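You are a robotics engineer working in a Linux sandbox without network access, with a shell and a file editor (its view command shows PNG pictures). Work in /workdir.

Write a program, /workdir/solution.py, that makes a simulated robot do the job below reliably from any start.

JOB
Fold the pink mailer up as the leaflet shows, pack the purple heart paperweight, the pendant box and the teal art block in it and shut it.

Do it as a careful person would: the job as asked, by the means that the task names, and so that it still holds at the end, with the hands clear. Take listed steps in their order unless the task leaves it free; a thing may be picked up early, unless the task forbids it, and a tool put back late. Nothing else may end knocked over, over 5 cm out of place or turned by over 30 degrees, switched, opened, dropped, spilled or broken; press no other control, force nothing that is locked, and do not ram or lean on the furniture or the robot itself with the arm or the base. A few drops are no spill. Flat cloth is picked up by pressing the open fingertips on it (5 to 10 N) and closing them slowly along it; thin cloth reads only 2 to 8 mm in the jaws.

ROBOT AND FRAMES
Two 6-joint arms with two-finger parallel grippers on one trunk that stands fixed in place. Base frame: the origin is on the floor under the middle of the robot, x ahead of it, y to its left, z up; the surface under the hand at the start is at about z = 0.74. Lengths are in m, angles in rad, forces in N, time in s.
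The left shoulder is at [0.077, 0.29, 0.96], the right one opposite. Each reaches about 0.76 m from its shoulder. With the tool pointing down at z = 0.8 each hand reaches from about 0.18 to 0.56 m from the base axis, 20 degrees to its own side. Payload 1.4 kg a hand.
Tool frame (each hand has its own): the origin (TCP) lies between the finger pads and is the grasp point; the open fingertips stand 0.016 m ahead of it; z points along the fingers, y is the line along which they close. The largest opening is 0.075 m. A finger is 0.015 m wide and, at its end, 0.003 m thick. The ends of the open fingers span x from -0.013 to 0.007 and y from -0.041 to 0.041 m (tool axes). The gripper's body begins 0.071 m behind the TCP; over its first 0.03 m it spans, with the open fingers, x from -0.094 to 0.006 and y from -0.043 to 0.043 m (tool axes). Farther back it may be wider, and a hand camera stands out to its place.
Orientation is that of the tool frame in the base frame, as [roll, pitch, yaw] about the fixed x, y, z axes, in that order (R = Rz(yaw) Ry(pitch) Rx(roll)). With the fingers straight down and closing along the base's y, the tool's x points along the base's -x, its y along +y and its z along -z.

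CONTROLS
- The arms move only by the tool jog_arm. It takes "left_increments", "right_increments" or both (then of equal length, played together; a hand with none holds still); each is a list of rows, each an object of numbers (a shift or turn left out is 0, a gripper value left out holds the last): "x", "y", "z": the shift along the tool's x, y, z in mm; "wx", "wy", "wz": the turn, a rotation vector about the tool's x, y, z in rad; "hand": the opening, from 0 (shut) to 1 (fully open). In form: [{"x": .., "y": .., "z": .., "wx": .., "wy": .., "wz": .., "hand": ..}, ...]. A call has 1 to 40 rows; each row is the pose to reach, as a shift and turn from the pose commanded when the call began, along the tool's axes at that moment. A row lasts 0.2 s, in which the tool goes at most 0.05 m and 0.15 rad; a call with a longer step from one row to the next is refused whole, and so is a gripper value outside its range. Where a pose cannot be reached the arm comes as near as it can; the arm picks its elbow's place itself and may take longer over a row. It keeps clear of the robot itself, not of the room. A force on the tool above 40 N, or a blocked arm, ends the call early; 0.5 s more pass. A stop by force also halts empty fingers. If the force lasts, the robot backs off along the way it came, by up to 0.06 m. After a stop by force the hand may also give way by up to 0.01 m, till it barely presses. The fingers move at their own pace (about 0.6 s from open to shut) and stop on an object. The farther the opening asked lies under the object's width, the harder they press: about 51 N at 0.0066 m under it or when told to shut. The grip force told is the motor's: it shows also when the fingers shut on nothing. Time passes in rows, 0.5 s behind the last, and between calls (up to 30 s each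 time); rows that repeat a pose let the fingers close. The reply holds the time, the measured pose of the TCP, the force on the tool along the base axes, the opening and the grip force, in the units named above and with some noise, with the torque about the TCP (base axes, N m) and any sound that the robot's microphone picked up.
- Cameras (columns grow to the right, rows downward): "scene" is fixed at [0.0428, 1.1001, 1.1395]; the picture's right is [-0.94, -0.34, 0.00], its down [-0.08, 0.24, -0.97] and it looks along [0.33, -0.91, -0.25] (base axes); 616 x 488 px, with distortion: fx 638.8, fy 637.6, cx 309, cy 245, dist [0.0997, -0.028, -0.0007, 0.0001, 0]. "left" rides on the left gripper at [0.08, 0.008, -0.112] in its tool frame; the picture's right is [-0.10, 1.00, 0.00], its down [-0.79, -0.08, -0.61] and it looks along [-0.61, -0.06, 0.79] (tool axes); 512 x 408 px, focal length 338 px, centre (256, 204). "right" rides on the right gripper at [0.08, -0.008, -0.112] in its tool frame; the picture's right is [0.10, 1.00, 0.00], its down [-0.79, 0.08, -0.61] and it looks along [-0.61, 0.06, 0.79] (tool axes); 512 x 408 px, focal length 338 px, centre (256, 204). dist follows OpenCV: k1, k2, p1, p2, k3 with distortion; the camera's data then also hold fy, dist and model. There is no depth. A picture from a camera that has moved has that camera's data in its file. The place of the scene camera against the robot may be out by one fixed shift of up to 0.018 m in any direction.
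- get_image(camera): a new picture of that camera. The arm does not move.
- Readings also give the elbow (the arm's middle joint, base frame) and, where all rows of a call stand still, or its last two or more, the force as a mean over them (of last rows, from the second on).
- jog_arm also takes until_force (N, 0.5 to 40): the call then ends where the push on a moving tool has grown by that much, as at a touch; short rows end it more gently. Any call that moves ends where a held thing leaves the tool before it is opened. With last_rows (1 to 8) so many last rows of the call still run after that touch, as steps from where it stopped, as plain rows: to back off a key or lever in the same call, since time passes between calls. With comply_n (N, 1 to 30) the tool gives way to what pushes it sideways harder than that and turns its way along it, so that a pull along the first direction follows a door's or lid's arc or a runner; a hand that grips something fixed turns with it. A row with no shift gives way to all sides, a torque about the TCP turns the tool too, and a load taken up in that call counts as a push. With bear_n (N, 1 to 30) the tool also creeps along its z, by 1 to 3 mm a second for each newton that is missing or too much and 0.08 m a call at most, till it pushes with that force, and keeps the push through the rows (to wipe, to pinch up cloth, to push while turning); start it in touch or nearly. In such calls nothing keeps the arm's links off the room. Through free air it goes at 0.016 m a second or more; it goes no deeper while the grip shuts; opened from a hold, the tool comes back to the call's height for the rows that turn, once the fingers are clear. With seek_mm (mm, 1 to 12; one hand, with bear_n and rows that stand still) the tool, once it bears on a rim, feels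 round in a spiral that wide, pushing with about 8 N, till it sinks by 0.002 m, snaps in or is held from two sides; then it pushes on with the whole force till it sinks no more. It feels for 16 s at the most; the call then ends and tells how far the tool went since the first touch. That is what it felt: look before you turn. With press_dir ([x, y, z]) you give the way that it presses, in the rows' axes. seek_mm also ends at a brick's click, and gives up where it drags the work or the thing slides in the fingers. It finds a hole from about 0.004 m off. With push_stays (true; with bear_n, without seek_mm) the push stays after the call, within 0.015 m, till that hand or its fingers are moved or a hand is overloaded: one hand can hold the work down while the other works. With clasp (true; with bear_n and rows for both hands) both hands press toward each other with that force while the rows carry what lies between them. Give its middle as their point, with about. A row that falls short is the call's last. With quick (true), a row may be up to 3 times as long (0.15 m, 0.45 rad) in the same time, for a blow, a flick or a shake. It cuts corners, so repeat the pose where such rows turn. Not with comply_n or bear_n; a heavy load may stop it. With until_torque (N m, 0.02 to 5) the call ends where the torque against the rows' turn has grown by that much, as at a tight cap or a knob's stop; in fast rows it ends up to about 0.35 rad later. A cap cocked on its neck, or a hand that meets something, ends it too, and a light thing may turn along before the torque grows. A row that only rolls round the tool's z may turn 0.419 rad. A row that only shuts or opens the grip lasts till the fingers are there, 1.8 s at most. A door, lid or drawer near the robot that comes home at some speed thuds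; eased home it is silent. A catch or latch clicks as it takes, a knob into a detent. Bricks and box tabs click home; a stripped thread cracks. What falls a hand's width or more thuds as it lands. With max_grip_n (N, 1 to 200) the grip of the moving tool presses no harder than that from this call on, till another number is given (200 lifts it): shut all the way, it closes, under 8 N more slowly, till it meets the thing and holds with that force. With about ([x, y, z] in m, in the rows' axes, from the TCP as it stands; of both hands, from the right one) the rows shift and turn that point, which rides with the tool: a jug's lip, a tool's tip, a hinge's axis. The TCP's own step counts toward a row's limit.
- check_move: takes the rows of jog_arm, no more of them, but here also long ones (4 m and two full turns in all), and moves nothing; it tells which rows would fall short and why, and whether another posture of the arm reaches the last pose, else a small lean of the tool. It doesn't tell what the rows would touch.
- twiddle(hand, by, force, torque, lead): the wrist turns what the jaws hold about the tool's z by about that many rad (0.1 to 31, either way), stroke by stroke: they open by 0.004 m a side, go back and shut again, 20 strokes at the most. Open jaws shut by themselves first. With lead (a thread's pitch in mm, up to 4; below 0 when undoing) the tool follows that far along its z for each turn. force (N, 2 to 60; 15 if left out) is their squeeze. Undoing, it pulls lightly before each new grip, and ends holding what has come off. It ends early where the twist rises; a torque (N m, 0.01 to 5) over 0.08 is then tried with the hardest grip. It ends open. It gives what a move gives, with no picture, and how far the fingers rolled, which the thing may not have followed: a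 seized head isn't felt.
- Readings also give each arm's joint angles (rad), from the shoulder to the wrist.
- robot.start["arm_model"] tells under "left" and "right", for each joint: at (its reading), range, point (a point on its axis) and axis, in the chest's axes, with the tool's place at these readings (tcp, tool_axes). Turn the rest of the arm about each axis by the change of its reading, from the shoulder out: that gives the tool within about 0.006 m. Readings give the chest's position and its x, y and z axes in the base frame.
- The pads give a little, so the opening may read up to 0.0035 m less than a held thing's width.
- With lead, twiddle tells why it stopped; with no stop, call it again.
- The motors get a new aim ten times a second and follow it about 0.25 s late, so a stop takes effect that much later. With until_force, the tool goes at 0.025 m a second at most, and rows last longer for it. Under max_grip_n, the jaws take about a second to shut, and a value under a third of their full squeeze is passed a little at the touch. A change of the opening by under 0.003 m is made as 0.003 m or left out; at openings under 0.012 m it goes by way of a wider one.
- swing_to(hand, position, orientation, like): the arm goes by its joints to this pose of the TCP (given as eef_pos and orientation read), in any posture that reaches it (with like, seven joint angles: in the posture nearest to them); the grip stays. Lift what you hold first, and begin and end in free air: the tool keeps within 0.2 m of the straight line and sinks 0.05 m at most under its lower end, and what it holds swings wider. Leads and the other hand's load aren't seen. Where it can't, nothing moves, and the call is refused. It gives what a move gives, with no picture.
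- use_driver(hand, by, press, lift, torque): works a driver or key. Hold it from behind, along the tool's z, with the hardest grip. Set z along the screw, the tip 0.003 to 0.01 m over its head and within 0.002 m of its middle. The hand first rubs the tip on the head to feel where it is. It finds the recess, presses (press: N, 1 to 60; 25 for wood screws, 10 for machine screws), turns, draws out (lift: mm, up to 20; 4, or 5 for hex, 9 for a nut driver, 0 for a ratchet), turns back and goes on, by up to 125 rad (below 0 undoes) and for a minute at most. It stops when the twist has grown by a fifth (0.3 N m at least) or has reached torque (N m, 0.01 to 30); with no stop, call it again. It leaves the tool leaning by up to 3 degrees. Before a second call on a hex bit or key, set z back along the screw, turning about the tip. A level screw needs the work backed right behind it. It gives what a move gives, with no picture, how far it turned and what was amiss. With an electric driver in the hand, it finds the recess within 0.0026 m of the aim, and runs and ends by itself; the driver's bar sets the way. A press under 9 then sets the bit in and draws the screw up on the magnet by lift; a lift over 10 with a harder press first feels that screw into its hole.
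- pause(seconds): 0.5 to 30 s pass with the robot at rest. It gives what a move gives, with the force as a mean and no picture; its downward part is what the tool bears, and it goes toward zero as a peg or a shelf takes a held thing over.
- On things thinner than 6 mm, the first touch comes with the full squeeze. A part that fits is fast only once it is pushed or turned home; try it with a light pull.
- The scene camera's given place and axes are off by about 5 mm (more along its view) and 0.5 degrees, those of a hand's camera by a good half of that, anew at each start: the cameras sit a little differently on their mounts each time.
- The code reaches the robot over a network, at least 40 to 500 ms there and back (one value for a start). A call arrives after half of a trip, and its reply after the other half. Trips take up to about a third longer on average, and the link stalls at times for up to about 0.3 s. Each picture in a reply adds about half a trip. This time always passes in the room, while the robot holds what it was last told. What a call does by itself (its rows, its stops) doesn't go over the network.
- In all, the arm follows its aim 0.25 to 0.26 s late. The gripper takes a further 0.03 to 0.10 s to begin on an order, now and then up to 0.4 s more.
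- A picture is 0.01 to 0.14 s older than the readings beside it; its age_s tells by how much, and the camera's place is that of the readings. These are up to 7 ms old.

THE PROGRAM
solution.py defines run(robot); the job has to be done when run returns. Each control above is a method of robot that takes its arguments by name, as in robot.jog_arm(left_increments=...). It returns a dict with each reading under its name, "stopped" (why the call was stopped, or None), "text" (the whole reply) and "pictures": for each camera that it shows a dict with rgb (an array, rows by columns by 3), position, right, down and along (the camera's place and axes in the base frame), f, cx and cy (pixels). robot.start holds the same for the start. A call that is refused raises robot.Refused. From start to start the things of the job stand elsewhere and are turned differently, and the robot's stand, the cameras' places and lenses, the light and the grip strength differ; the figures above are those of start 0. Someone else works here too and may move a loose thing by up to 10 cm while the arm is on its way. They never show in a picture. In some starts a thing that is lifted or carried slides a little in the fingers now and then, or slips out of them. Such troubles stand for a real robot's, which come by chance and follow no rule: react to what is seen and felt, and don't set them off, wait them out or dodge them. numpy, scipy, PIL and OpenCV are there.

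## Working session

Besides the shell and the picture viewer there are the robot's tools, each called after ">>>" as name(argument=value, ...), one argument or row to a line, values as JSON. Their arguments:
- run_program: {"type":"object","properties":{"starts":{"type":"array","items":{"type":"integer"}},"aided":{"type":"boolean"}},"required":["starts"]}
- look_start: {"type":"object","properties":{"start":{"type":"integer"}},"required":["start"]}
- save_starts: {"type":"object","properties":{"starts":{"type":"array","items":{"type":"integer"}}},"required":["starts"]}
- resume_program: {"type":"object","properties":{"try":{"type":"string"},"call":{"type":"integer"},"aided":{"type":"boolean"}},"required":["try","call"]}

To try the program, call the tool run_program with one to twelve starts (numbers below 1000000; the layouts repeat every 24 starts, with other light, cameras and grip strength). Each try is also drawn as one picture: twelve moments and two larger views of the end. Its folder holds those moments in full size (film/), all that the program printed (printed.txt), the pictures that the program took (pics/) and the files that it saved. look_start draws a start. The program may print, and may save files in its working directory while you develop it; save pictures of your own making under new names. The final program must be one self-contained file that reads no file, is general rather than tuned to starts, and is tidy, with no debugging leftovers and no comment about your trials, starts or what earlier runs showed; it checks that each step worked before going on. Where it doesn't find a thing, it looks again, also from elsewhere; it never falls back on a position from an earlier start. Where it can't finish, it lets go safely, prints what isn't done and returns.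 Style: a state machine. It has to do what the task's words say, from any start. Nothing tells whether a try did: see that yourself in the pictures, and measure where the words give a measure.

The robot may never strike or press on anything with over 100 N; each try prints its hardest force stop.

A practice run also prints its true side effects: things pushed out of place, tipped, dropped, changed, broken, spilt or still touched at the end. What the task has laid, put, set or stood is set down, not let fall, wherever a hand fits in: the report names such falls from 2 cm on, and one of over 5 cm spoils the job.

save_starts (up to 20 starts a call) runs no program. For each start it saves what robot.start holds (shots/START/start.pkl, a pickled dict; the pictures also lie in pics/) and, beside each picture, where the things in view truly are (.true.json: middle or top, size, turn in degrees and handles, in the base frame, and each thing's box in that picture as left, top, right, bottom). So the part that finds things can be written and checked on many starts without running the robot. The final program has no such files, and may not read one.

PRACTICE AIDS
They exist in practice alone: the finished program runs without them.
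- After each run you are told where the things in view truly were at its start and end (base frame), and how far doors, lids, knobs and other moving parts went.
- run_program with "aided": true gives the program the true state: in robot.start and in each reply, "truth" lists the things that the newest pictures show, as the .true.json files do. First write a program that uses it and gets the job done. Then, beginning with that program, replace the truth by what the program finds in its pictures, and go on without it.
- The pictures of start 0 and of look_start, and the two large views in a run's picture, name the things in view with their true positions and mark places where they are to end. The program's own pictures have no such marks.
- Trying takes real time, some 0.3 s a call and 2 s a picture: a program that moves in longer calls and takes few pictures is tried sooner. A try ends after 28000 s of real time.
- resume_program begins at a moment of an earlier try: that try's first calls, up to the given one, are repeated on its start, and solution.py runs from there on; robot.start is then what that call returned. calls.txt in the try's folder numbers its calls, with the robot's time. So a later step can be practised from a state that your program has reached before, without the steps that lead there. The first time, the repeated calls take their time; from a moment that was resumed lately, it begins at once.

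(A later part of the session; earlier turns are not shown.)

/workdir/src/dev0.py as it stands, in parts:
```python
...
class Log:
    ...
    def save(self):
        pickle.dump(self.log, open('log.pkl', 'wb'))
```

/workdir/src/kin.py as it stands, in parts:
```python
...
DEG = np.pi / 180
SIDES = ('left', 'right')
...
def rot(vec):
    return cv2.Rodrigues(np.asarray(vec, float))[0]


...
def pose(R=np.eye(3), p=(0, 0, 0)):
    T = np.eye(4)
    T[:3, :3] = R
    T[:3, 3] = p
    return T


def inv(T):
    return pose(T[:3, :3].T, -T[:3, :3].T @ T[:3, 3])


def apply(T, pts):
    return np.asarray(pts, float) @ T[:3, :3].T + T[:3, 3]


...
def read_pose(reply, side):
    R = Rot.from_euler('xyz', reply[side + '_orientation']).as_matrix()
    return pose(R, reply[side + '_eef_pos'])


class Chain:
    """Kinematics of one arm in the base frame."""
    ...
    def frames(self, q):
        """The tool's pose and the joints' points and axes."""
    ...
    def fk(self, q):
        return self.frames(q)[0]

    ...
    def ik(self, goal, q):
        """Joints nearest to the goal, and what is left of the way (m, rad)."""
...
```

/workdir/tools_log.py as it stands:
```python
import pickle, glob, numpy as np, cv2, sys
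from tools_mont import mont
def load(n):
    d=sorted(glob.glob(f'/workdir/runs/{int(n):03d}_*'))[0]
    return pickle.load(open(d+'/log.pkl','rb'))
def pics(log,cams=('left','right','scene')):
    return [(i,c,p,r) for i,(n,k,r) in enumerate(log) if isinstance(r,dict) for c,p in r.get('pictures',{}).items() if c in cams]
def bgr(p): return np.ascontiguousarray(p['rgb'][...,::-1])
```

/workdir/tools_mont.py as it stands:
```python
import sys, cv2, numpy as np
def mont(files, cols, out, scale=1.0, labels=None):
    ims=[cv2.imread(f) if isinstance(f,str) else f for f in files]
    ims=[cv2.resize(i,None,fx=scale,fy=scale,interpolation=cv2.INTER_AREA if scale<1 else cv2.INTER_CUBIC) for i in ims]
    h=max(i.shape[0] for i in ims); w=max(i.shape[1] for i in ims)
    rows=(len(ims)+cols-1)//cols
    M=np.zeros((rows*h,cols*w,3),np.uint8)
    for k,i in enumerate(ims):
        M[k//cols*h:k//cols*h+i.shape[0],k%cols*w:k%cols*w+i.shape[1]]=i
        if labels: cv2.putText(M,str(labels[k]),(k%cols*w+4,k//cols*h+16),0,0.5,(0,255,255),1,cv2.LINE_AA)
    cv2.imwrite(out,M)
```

View /workdir/tmp/m1.png

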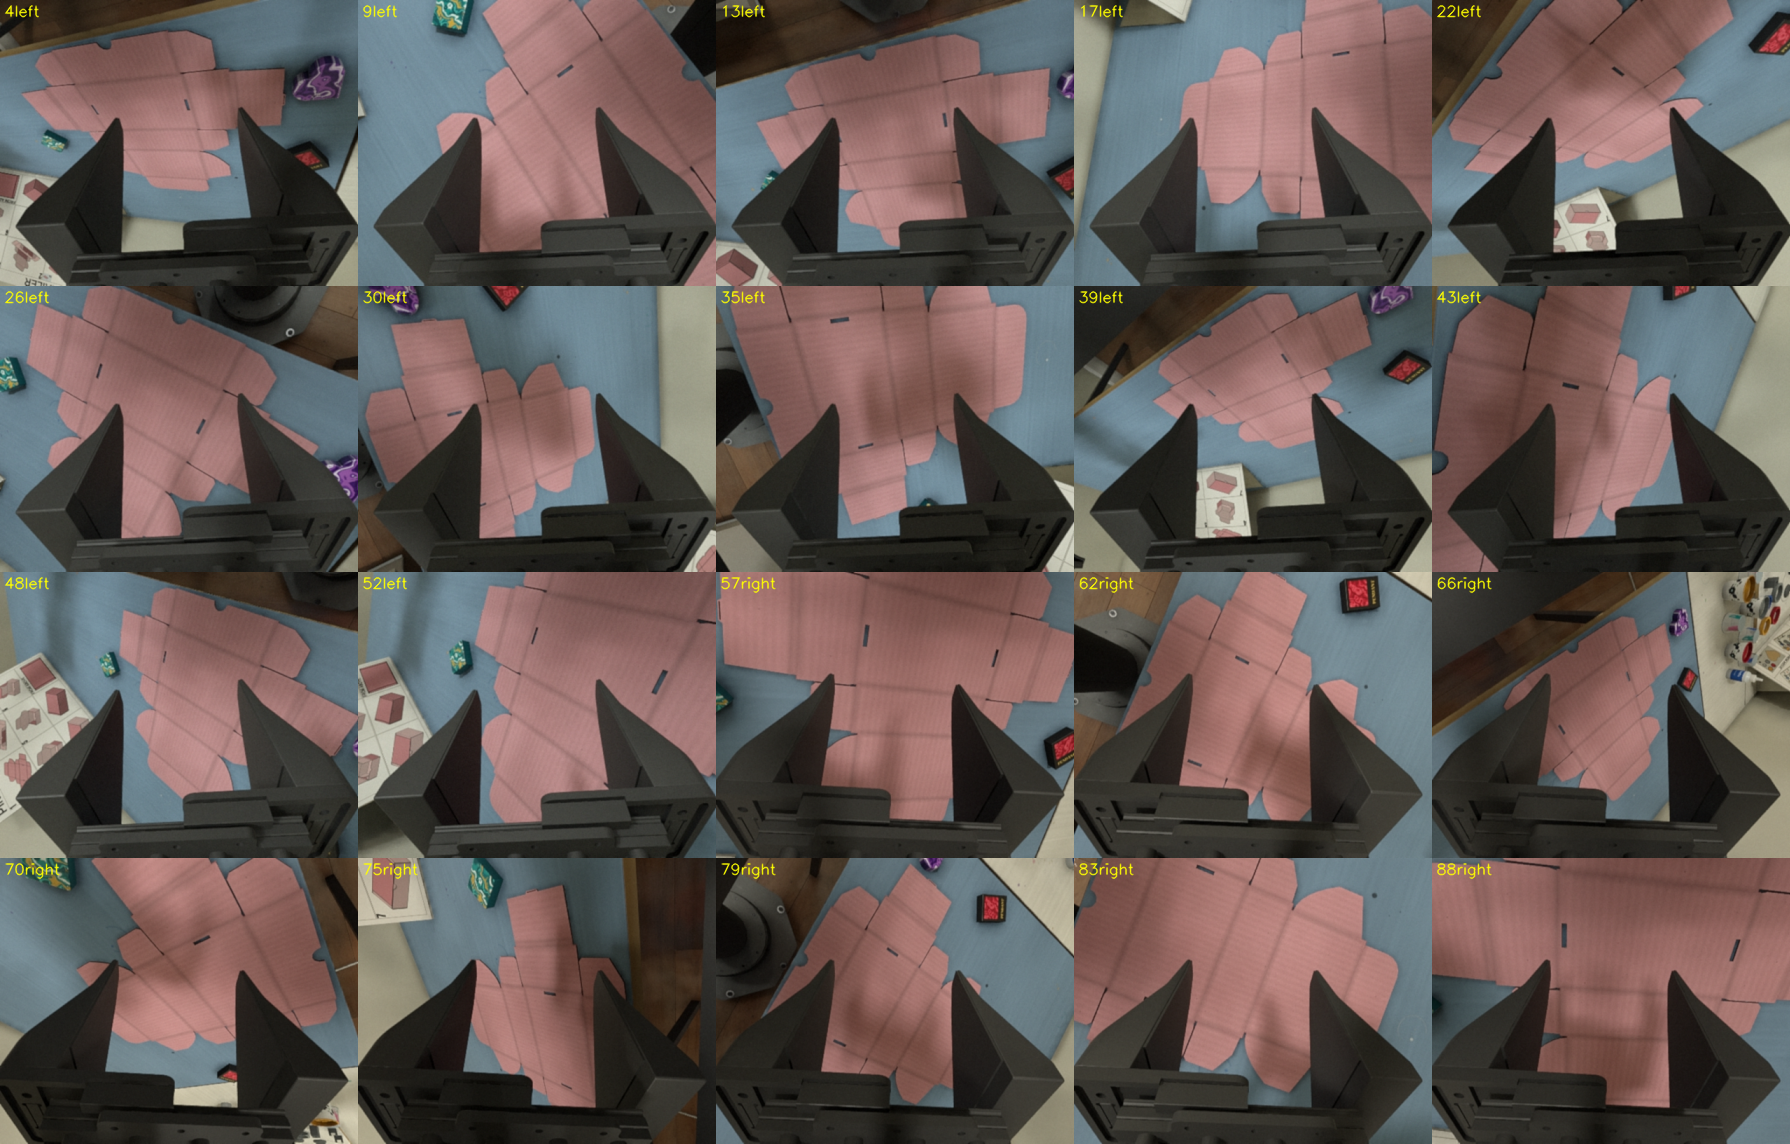

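```bash
cd /workdir; cat > tmp/rect.py <<'E'
from tools_log import *
exec(open('src/kin.py').read())
def cam_pose(p): 
    return pose(Rot.from_matrix(np.array([p['right'],p['down'],p['along']]).T).as_matrix(),p['position'])
def rectify(p,C,M,res=2.0,z=0.0015):
    xs=np.arange(-230,230,1/res); ys=np.arange(280,-130,-1/res)
    X,Y=np.meshgrid(xs,ys); P=np.stack([X/1e3,Y/1e3,0*X+z],-1).reshape(-1,3)
    Q=apply(inv(C)@M,P); u=(Q[:,0]/Q[:,2]*p['f']+p['cx']).reshape(X.shape).astype('f4'); v=(Q[:,1]/Q[:,2]*p['f']+p['cy']).reshape(X.shape).astype('f4')
    return cv2.remap(bgr(p),u,v,cv2.INTER_CUBIC)
if __name__=='__main__':
    L=load(4); M=pose(rot([0,0,-92.2*DEG]),[.361,.044,.7415])
    P={p[0]:p for p in pics(L,('left','right'))}
    mont([rectify(P[i][2],cam_pose(P[i][2]),M) for i in (30,17,79,83)],2,'tmp/m1.png',1,[30,17,79,83])
    print({k:v for k,v in P[30][2].items() if k!='rgb'})
    for i in (30,17,79,83):
        T=inv(read_pose(P[i][3],P[i][1]))@cam_pose(P[i][2]); print(np.round(T[:3].T,4).tolist())
E
PYTHONPATH=. python3 tmp/rect.py
```

```text
Traceback (most recent call last):
  File "/workdir/tmp/rect.py", line 1, in <module>
    from tools_log import *
  File "/workdir/tools_log.py", line 1, in <module>
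    import pickle, glob, numpy as np, cv2, sys
ModuleNotFoundError: No module named 'cv2'
```

View /workdir/tmp/m1.png

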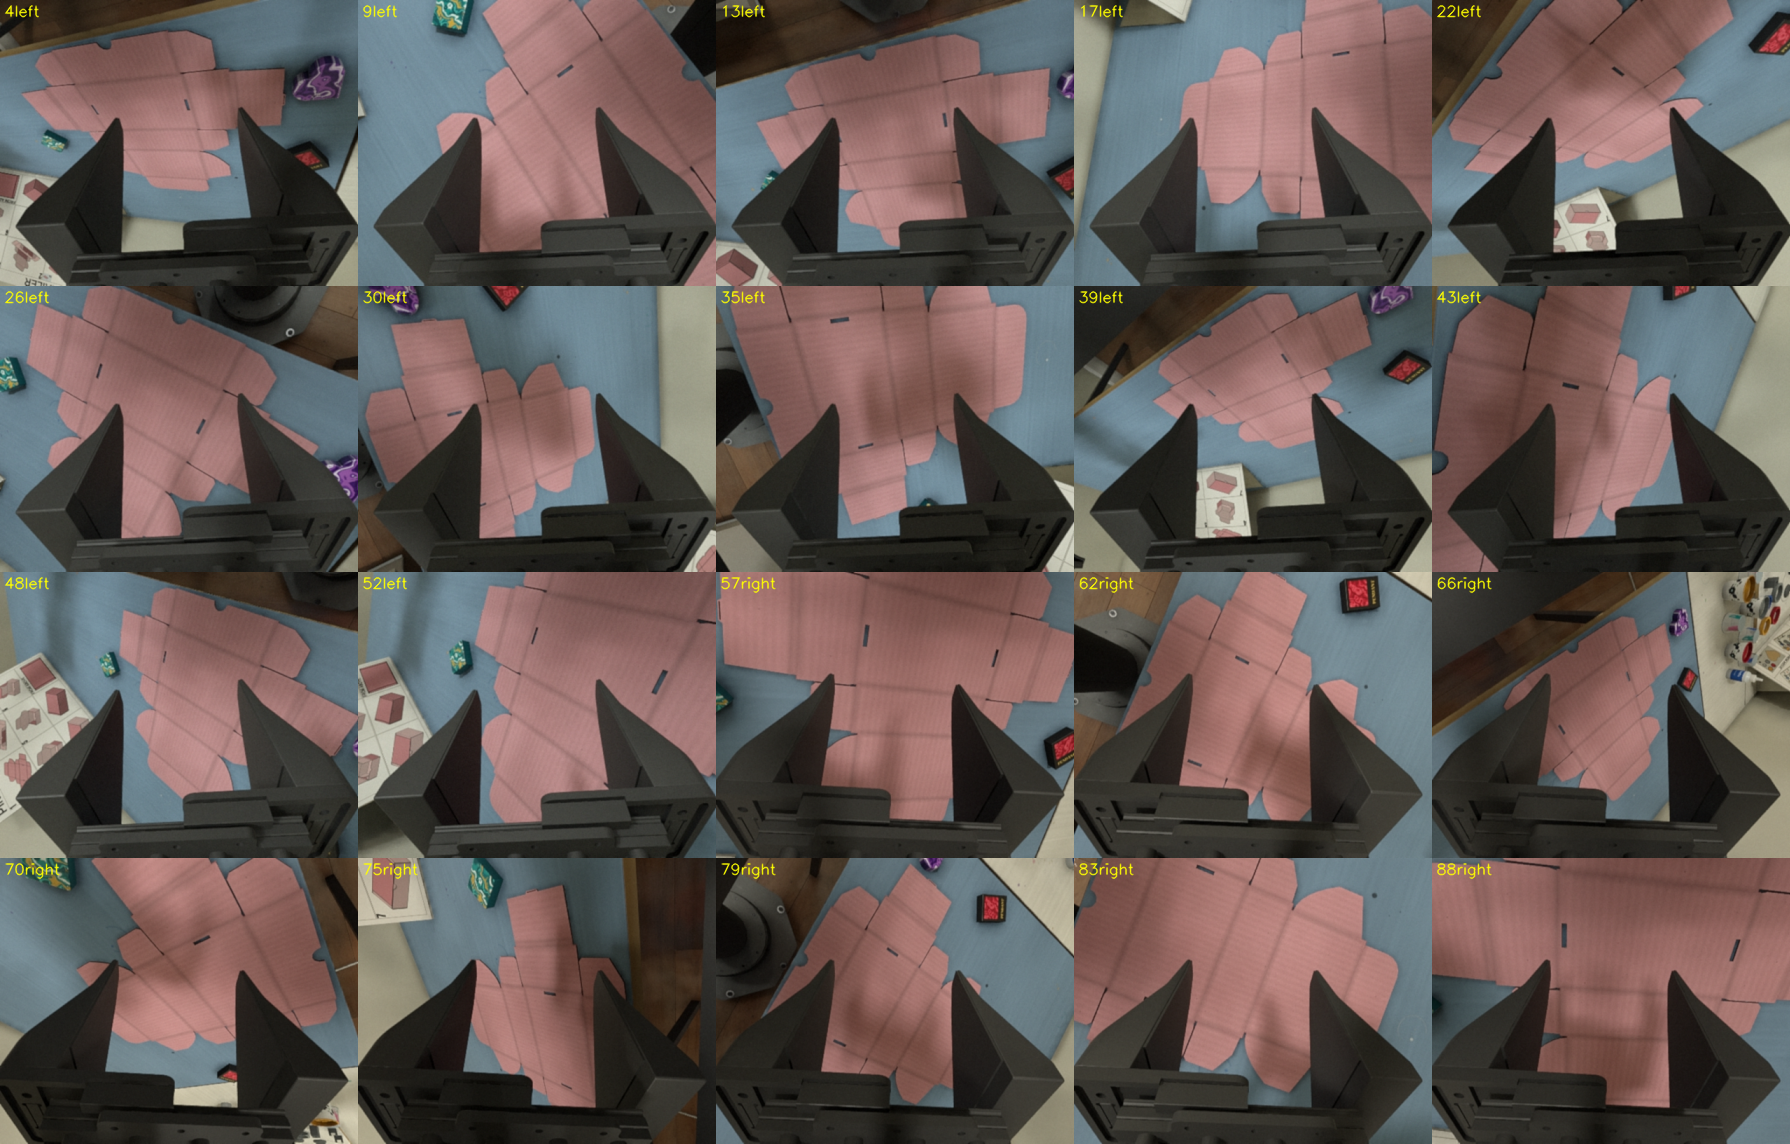

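```bash
cd /workdir; echo $PYTHONPATH; cat > py <<'E'
#!/bin/bash
cd /workdir; PYTHONPATH=$PYTHONPATH:/workdir:/workdir/tmp OMP_NUM_THREADS=1 OPENBLAS_NUM_THREADS=1 exec python3 "$@"
E
chmod +x py; ./py tmp/rect.py
```

```text
{'position': array([0.3324, 0.1961, 1.1082]), 'right': array([ 0.8836, -0.2118,  0.4177]), 'down': array([-0.3077, -0.9349,  0.1767]), 'along': array([ 0.3531, -0.2847, -0.8912]), 'f': 338.2, 'cx': 256.0, 'cy': 204.0, 'age_s': 0.041}Traceback (most recent call last):
  File "/workdir/tmp/rect.py", line 16, in <module>
    T=inv(read_pose(P[i][3],P[i][1]))@cam_pose(P[i][2]); print(np.round(T[:3].T,4).tolist())
          ~~~~~~~~~^^^^^^^^^^^^^^^^^
  File "<string>", line 49, in read_pose
KeyError: 'left_orientation'
```

```bash
cd /workdir; ./py -c "
from rect import *
L=load(4); print([k for k in L[30][2]])
for i in (30,17,79,83):
    s=L[i][1]['camera']; T=inv(read_pose(L[i-1][2],s))@cam_pose(L[i][2]['pictures'][s]); print(np.round(T[:3].T,4).tolist())
for k in range(4):
  d=pickle.load(open(f'shots/{k}/start.pkl','rb'))
  for s in SIDES:
    T=inv(read_pose(d,s))@cam_pose(d['pictures'][s]); print(k,s,np.round(T[:3].T,4).tolist(),d['pictures'][s]['f'])
"
```

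```text
['stopped', 'text', 'taken', 'truth', 'pictures']
[[-0.0955, 0.9954, 0.002], [-0.7876, -0.0743, -0.6117], [-0.6088, -0.0599, 0.7911], [0.0798, 0.0083, -0.1116]]
[[-0.0955, 0.9954, 0.0007], [-0.7873, -0.0751, -0.612], [-0.6091, -0.059, 0.7909], [0.0795, 0.0075, -0.1111]]
[[0.0976, 0.9952, 0.0003], [-0.7875, 0.0775, -0.6114], [-0.6085, 0.0594, 0.7913], [0.0798, -0.0077, -0.1114]]
[[0.0967, 0.9953, 0.0013], [-0.7861, 0.0772, -0.6132], [-0.6105, 0.0583, 0.7899], [0.0796, -0.0074, -0.1108]]
0 left [[-0.0964, 0.9953, -0.0], [-0.7877, -0.0763, -0.6114], [-0.6085, -0.0589, 0.7914], [0.0805, 0.0075, -0.1118]] 338.2
0 right [[0.0973, 0.9953, 0.001], [-0.7877, 0.0776, -0.6112], [-0.6084, 0.0587, 0.7915], [0.0796, -0.0083, -0.1105]] 338.2
1 left [[-0.0969, 0.9953, 0.0009], [-0.7871, -0.0761, -0.6122], [-0.6092, -0.06, 0.7907], [0.0805, 0.0076, -0.1113]] 338.2
1 right [[0.0978, 0.9952, 0.0023], [-0.7868, 0.0788, -0.6121], [-0.6094, 0.0581, 0.7908], [0.0798, -0.0083, -0.1109]] 338.2
2 left [[-0.097, 0.9953, 0.0006], [-0.7882, -0.0765, -0.6106], [-0.6077, -0.0597, 0.7919], [0.0795, 0.0075, -0.1117]] 338.2
2 right [[0.0969, 0.9953, -0.0016], [-0.7889, 0.0758, -0.6099], [-0.6069, 0.0604, 0.7925], [0.0797, -0.0073, -0.1105]] 338.2
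3 left [[-0.0961, 0.9954, -0.0001], [-0.7883, -0.0761, -0.6106], [-0.6078, -0.0586, 0.7919], [0.0798, 0.0069, -0.1118]] 338.2
3 right [[0.0985, 0.9951, 0.0017], [-0.787, 0.0789, -0.6119], [-0.6091, 0.059, 0.7909], [0.0796, -0.0075, -0.1109]] 338.2
```

View /workdir/tmp/m1.png

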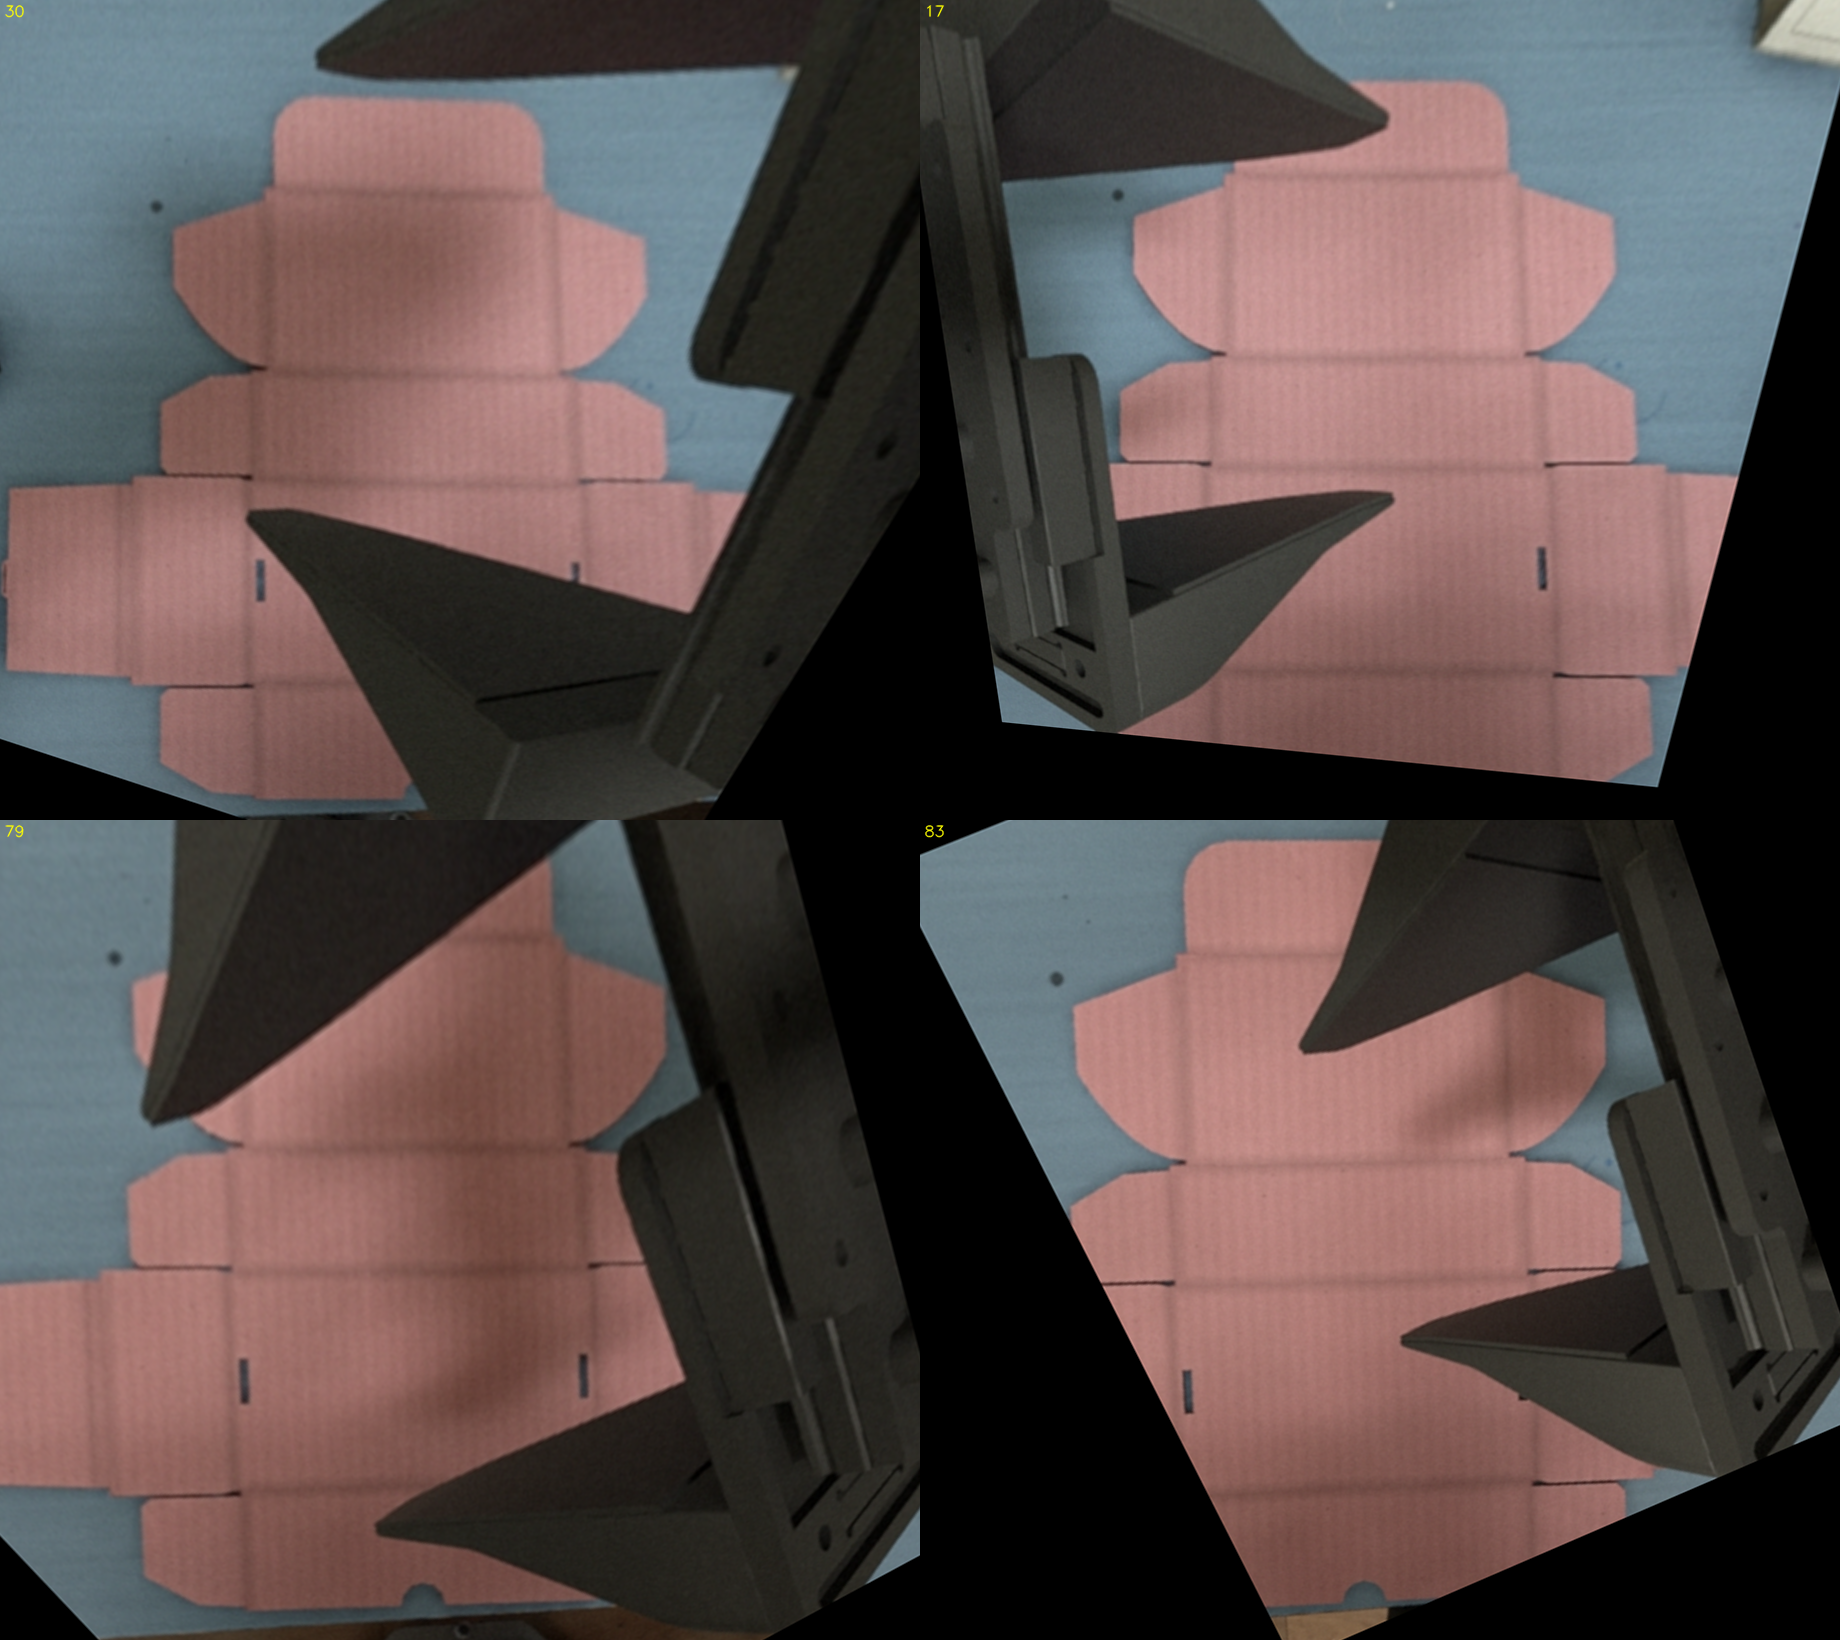

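```bash
cd /workdir; cat > tmp/flat.py <<'E'
from rect import *
from scipy import ndimage as ndi
def arc(c,r,a0,a1,n=6): return [(c[0]+r*np.cos(a*DEG),c[1]+r*np.sin(a*DEG)) for a in np.linspace(a0,a1,n)]
HALF=[arc((0,-109.5),10,90,0)+[(84,-109.5)],
 [(88,-107.5),(108,-107.5),(130,-94),(130,-58),(126,-54)],
 [(132,-51.5),(146,-51.5)],[(147,-48),(153,-48),(209.5,-46),(209.5,-12)],[(209.5,12),(209.5,46),(153,48),(147,48)],[(146,51.5),(132,51.5)],
 [(126,54),(130,58),(130,94),(108,107.5),(94,107.5)],
 [(88,114),(100,121),(110,132),(117,143),(123,157),(123,186),(81,203)],
 [(74,212)]+arc((56,242),18,0,90)+[(0,260)]]
def samples(HALF,step=4.):
    P,N=[],[]
    for ch in HALF:
        for a,b in zip(ch[:-1],ch[1:]):
            a=np.array(a,float);b=np.array(b,float);l=np.linalg.norm(b-a);n=max(1,int(l/step));t=(b-a)/l
            for s in (np.arange(n)+.5)/n:
                p=a+s*(b-a)
                for g in (1,-1):
                    P.append([g*p[0]/1e3,p[1]/1e3,0]);N.append([g*t[1],-t[0],0])
    return np.array(P),np.array(N)
def proj(p,T,P):
    Q=apply(T,P); return Q[:,:2]/Q[:,2:]*p['f']+[p['cx'],p['cy']]
def samp(img,uv): return ndi.map_coordinates(img,[uv[...,1],uv[...,0]],order=1,mode='constant',cval=np.nan)
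def measure(p,T,P,N,rng):
    rgb=p['rgb'].astype('f4'); F=cv2.GaussianBlur(rgb[...,0]-rgb[...,2],(0,0),.7); S=cv2.GaussianBlur(rgb.sum(2),(0,0),.7)+10
    uv=proj(p,T,P); t=proj(p,T,P+np.cross([0,0,1],N)*1e-3)-uv; n=np.c_[t[:,1],-t[:,0]]; n/=np.linalg.norm(n,axis=1)[:,None]
    n*=np.sign(((proj(p,T,P+N*1e-3)-uv)*n).sum(1))[:,None]
    s=np.arange(-rng-3,rng+3.1,.5); g=uv[:,None]+s[None,:,None]*n[:,None]
    f=samp(F,g); c=f/samp(S,g)
    d=(f[:,4:-8]-f[:,8:-4]); ok=(c[:,:-12]>.06)&(c[:,12:]<-.04)
    d=np.where(ok,d,0); d=np.nan_to_num(d); sc=s[6:-6]
    k=np.argmax(d*np.exp(-.5*(sc/rng)**2),1); k=np.clip(k,1,d.shape[1]-2); i=np.arange(len(k))
    a,b,cc=d[i,k-1],d[i,k],d[i,k+1]; good=(a>0)&(cc>0)&(b>=a)&(b>=cc)&(b>10)
    off=sc[k]+.5*.5*(a-cc)/np.minimum(a-2*b+cc,-1e-6)
    return good,uv+off[:,None]*n,n
def fit(p,T,P,N,rngs=(40,30,20,12,6,3,3)):
    for rng in rngs:
        good,m,n=measure(p,T,P,N,rng)
        if good.sum()<20: return T,0,9
        mk=lambda x: pose(rot(x[:3]),x[3:])@T
        f=lambda x: ((proj(p,mk(x),P[good])-m[good])*n[good]).sum(1)
        r=least_squares(lambda x:np.r_[f(x),x[:3]*rng*3,x[3:]*rng*100],np.zeros(6),loss='cauchy',f_scale=max(.5,rng/6)); T=mk(r.x)
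    return T,good.sum(),np.median(np.abs(f(r.x)))
if __name__=='__main__':
    L=load(4); M=pose(rot([0,0,-92.2*DEG]),[.361,.044,.743]); P,N=samples(HALF); out={}; acc=[]
    for i,c,p,r in pics(L,('left','right')):
        T,n,e=fit(p,inv(cam_pose(p))@M,P,N); out[i,c]=(T,n,e); print(i,n,round(e,2),end=' | ')
        if e<.7 and n>100:
            im=rectify(p,inv(T),np.eye(4),3.,0).astype('f4'); s=im.sum(2)
            w=((np.abs(im[...,2]-im[...,0])>22)); w=cv2.erode(cv2.morphologyEx(w.astype('u1'),cv2.MORPH_CLOSE,np.ones((21,21))),np.ones((9,9)))/T[2,3]**4
            acc.append((im*w[...,None],w))
            if len(acc)>1: acc=[(acc[0][0]+acc[1][0],acc[0][1]+acc[1][1])]
    im=acc[0][0]/(acc[0][1][...,None]+1e-9); np.save('tmp/mosaic.npy',im); pickle.dump(out,open('tmp/fit4.pkl','wb'))
    im=np.clip(im*1.2,0,255).astype('u1')
    for q in P: cv2.circle(im,(int((q[0]*1e3+230)*3*16),int((280-q[1]*1e3)*3*16)),12,(0,255,0),-1,cv2.LINE_AA,4)
    cv2.imwrite('tmp/m1.png',im[:,600:])
E
./py tmp/flat.py
```

```text
0 144 0.18 | 0 95 0.31 | 4 184 0.27 | 7 103 0.2 | 9 77 0.15 | 11 112 0.21 | 13 136 0.13 | 15 133 0.16 | 17 81 0.23 | 20 144 0.24 | 22 146 0.2 | 24 194 0.21 | 26 122 0.25 | 28 120 0.28 | 30 143 0.17 | 33 161 0.22 | 35 132 0.25 | 37 140 0.29 | 39 199 0.29 | 41 156 0.34 | 43 103 0.24 | 46 98 0.24 | 48 188 0.24 | 50 81 0.18 | 52 76 0.19 | 54 95 0.15 | 57 73 0.16 | 60 105 0.16 | 62 106 0.25 | 64 131 0.25 | 66 171 0.3 | 68 163 0.28 | 70 144 0.23 | 73 161 0.2 | 75 84 0.18 | 77 101 0.13 | 79 115 0.28 | 81 69 0.33 | 83 94 0.19 | 86 73 0.31 | 88 38 0.21 | 90 137 0.21 | 92 134 0.31 | 94 162 0.4 | 96 134 0.24 | 99 130 0.21 | 101 97 0.16 | 103 109 0.31 | 105 108 0.2 | 107 145 0.22 | 
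```

View /workdir/tmp/m1.png

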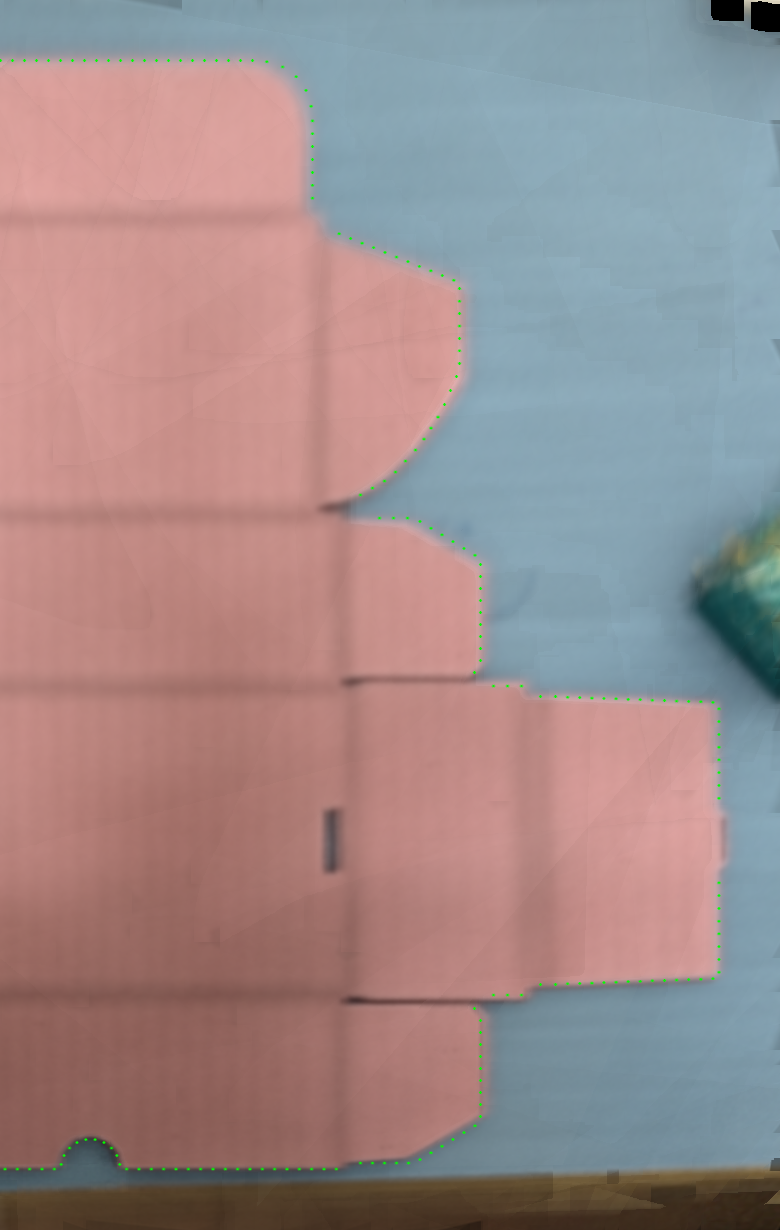

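```bash
cd /workdir; cat > tmp/ba.py <<'E'
from flat import *
L=load(4); out=pickle.load(open('tmp/fit4.pkl','rb')); PP={(i,c):p for i,c,p,r in pics(L,('left','right'))}
H=[np.array(c,float) for c in HALF]
def samples2(H,step=3.):
    # sample = (chain, seg, s, sign)
    S=[]
    for ci,ch in enumerate(H):
        for k in range(len(ch)-1):
            n=max(1,int(np.linalg.norm(ch[k+1]-ch[k])/step))
            for s in (np.arange(n)+.5)/n:
                for g in (1,-1): S.append((ci,k,s,g))
    return S
S=samples2(H); off=np.cumsum([0]+[len(c) for c in H]); ia=np.array([off[c]+k for c,k,s,g in S]); ss=np.array([s[2] for s in S])[:,None]; gg=np.array([s[3] for s in S])
V0=np.vstack(H); V=V0.copy()
def PN(V):
    p=V[ia]*(1-ss)+V[ia+1]*ss; t=V[ia+1]-V[ia]; t/=np.linalg.norm(t,axis=1)[:,None]
    return np.c_[gg*p[:,0],p[:,1],0*gg]/1e3,np.c_[gg*t[:,1],-t[:,0],0*gg]
for it in range(4):
    P,N=PN(V); obs=[]
    for k,(T,n,e) in out.items():
        T,n,e=fit(PP[k],T,P,N,(3,)); out[k]=(T,n,e); obs.append((k,T)+measure(PP[k],T,P,N,3))
    def f(x):
        P,_=PN(x.reshape(-1,2)); return np.r_[np.concatenate([((proj(PP[k],T,P[g])-m[g])*n[g]).sum(1) for k,T,g,m,n in obs]),(x-V0.ravel())*.5]
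    r=least_squares(f,V.ravel(),loss='cauchy',f_scale=.5,max_nfev=4); V=r.x.reshape(-1,2); print(np.median([v[2] for v in out.values()]))
for a,b in zip(off[:-1],off[1:]): print(np.round(V[a:b],1).tolist())
acc=0;W=0
for k,(T,n,e) in out.items():
    im=rectify(PP[k],inv(T),np.eye(4),3.,0).astype('f4'); w=(im[...,2]-im[...,0]>22)/T[2,3]**4; acc=acc+im[...,2]*w; W=W+w
im=acc/(W+1e-9)
def dips(v,co):
    d=ndi.gaussian_filter1d(v,12)-ndi.gaussian_filter1d(v,2); return [round(co(i),1) for i in range(20,len(v)-20) if d[i]==d[i-8:i+9].max() and 3<d[i]<40]
print(dips(im[:,600:780].mean(1),lambda i:280-i/3)); print(dips(im[720:790].mean(0),lambda i:i/3-230));print(dips(im[280:400].mean(0),lambda i:i/3-230));print(dips(im[560:650].mean(0),lambda i:i/3-230))
pickle.dump((out,[V[a:b] for a,b in zip(off[:-1],off[1:])]),open('tmp/ba.pkl','wb'))
E
./py tmp/ba.py
```

```text
0.22384859515316177
0.2241457146985166
0.1895812959071827
0.15956110921186037
[[0.0, -99.0], [3.2, -99.2], [6.3, -101.0], [8.3, -103.4], [9.9, -106.4], [10.5, -109.4], [84.0, -109.5]]
[[88.0, -107.4], [107.6, -105.9], [130.1, -93.0], [130.3, -58.5], [125.6, -54.4]]
[[136.5, -12.4], [145.9, -58.9]]
[[147.0, -49.1], [153.3, -49.0], [209.5, -46.0], [209.5, -12.0]]
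[[209.4, 12.0], [209.3, 46.1], [153.6, 48.8], [147.0, 48.7]]
[[146.0, 53.0], [132.0, 53.3]]
[[126.3, 53.6], [131.0, 57.7], [131.0, 92.4], [107.4, 106.1], [94.0, 107.1]]
[[88.2, 113.5], [99.8, 120.7], [110.0, 131.0], [118.7, 142.8], [125.1, 153.9], [124.8, 185.8], [80.8, 201.3]]
[[73.1, 212.0], [72.9, 241.8], [70.6, 247.5], [67.9, 252.1], [64.7, 255.4], [61.3, 257.3], [55.7, 260.3], [0.0, 260.6]]
[223.0, 207.3, 108.7, 51.0, -51.3]
[-153.3, -87.7, 87.7, 145.3, 152.7]
[-104.0, -76.0, 77.3]
[-84.7, 84.7, 109.3, 200.0, 208.0, 213.0, 221.3]
```

```bash
cd /workdir; cat > tmp/armfit.py <<'E'
from flat import *
HALF=[[(0,-99.5),(3.2,-100),(6.2,-101.5),(8.5,-103.8),(10,-106.8),(10.5,-110),(84,-110)],
 [(88,-107.8),(108,-106.5),(131,-93.2),(131.3,-58.5),(126.5,-54.3)],[(133,-53.3),(146,-53.3)],[(147.5,-49.2),(154,-49.1),(210.5,-46.2),(210.5,-12)],
 [(210.5,12),(210.5,46.2),(154,49.1),(147.5,49.2)],[(146,53.3),(133,53.3)],[(126.5,54.3),(131.3,58.5),(131,93.2),(108,106.5),(94,107.5)],
 [(88.6,114),(100.3,121.3),(110.5,131.7),(119.3,143.5),(125.6,154.7),(125.5,186.7),(81.2,202.3)],
 [(73.4,213),(73.3,243),(71.2,248.9),(68.2,253.4),(65,256.7),(61.6,258.8),(56,261.5),(0,261.9)]]
P,N=samples(HALF)
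def gravity(ch,q):
    T,pts,ax=ch.frames(q)
    com=[(pts[1]+pts[2])/2,(pts[2]+pts[3])/2,(pts[3]+pts[4])/2,(pts[4]+pts[5])/2,apply(T,[-.044,0,-.095])]
    mass=[1.25,.85,.46,.35,.55]; tau=np.zeros(6)
    for j in range(6):
        for k in range(5):
            if k+1>=j: tau[j]+=ax[j]@np.cross(com[k]-pts[j],[0,0,-9.81*mass[k]])
    return tau
def data(run):
    L=load(run); m=[t for t in L[0][2]['truth'] if t['name']=='pink mailer'][0]
    M=pose(rot([0,0,m['yaw']*DEG]),m['centre'][:2]+[.743]); ch={s:Chain(L[0][2],s) for s in SIDES}; D=[]; last=L[0][2]; prev=last
    for n,k,r in L:
        if 'left_eef_pos' in r: prev=last; last=r
        for c,p in r.get('pictures',{}).items():
            if c=='scene': continue
            T,n,e=fit(p,inv(cam_pose(p))@M,P,N)
            if e>.5 or n<60: continue
            s=1 if c=='left' else -1
            C=pose(Rot.from_matrix(np.array([[-.097*s,.9953,0],[-.7877,-.0769*s,-.6113],[-.6084,-.0593*s,.7914]]).T).as_matrix(),[.08,.0078*s,-.1112])
            q=np.array(last[c+'_joint angles'])[Chain.USED]; q=ch[c].ik(cam_pose(p)@inv(C),q)[0]
            g,mm,nn=measure(p,T,P,N,3)
            D.append(dict(side=c,p={k:v for k,v in p.items() if k!='rgb'},T=T,q=q,dq=q-np.array(prev[c+'_joint angles'])[Chain.USED],C=C,P=P[g],m=mm[g],n=nn[g],tau=gravity(ch[c],q)))
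    return D,ch,M
if __name__=='__main__':
  np.set_printoptions(precision=2,suppress=True,linewidth=200)
  for run in sys.argv[1:]:
    D,ch,M=data(run); pickle.dump((D,M),open(f'tmp/D{run}.pkl','wb'))
    for name,use in [('offs',(0,0,0)),('offs+grav',(1,0,0)),('+backlash',(1,1,0)),('+dir',(1,1,1))]:
        def cam(x,d):
            a=x[3+30*(d['side']=='right'):][:30]
            q=d['q']+a[:6]+use[0]*a[12:18]*d['tau']+use[1]*a[18:24]*np.tanh(d['tau']/.05)+use[2]*a[24:30]*np.sign(d['dq'])
            return inv(ch[d['side']].fk(q)@d['C']@pose(rot(a[6:9]),a[9:12]))@M@pose(rot([0,0,x[2]]),[x[0],x[1],0])
        def res(x,d): return ((proj(d['p'],cam(x,d),d['P'])-d['m'])*d['n']).sum(1)
        r=least_squares(lambda x:np.r_[np.concatenate([res(x,d)[::3] for d in D]),x*10],np.zeros(63),max_nfev=15)
        print(run,name,'rms px',np.sqrt(np.mean(r.fun**2)).round(2),'M',r.x[:2]*1e3,(r.x[2]/DEG).round(2))
        for k in (0,1):
            a=r.x[3+30*k:][:30]; print('  off',a[:6]/DEG,'cam',a[6:9]/DEG,a[9:12]*1e3,*[v/DEG for v,u in zip(a[12:].reshape(3,6),use) if u])
E
./py tmp/armfit.py 4
```

```text
4 offs rms px 1.05 M [14.82  4.26] -2.45
  off [ 2.76 -0.18 -0.01 -3.96  0.77  0.21] cam [-0.    0.2  -0.11] [-0.03  0.94 -4.86]
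  off [-2.84  0.09  1.05  1.53  0.59  0.41] cam [-0.07 -0.21  0.34] [ 1.38  4.53 -1.47]
4 offs+grav rms px 0.92 M [16.43  4.02] -2.61
  off [ 2.99 -0.7   0.04 -4.15  0.84  0.23] cam [ 0.16  0.18 -0.15] [-0.23  1.71 -4.44] [ 0.    0.06  0.01  0.58 -0.3  -0.93]
  off [-2.98 -0.57  1.07  1.45  0.59  0.41] cam [-0.03 -0.21  0.34] [ 1.46  4.16 -1.32] [-0.    0.04  0.07  0.25  0.62 -0.07]
4 +backlash rms px 0.89 M [16.3   3.83] -2.59
  off [ 3.   -0.26  0.02 -4.16  0.86  0.24] cam [ 0.12  0.15 -0.19] [-0.07  1.63 -4.86] [ 0.    0.05  0.    0.28 -0.8  -0.7 ] [ -0.    -0.26   0.02   0.07   0.1  -14.08]
  off [-2.97 -0.35  0.57  1.42  0.57  0.4 ] cam [ 0.01 -0.2   0.34] [ 1.22  4.16 -1.05] [ 0.    0.05  0.07  0.32 -0.15 -0.02] [-0.   -0.35  0.57 -0.    0.21 -0.42]
4 +dir rms px 0.84 M [15.45  3.97] -2.44
  off [ 2.89 -0.41  0.15 -4.16  0.87  0.26] cam [ 0.19  0.19 -0.18] [-0.43  1.87 -4.54] [ 0.    0.07 -0.02  0.36 -0.79 -0.74] [  0.    -0.41   0.15   0.05   0.14 -14.72] [ 0.07 -0.01 -0.01 -0.02  0.02  0.03]
  off [-2.94 -0.26  0.38  1.48  0.55  0.35] cam [-0.03 -0.21  0.27] [ 1.6   3.96 -1.37] [ 0.    0.06  0.08  0.45 -0.34 -0.09] [ 0.   -0.26  0.38  0.03  0.14 -1.74] [-0.03 -0.03  0.02  0.04 -0.07 -0.01]
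```

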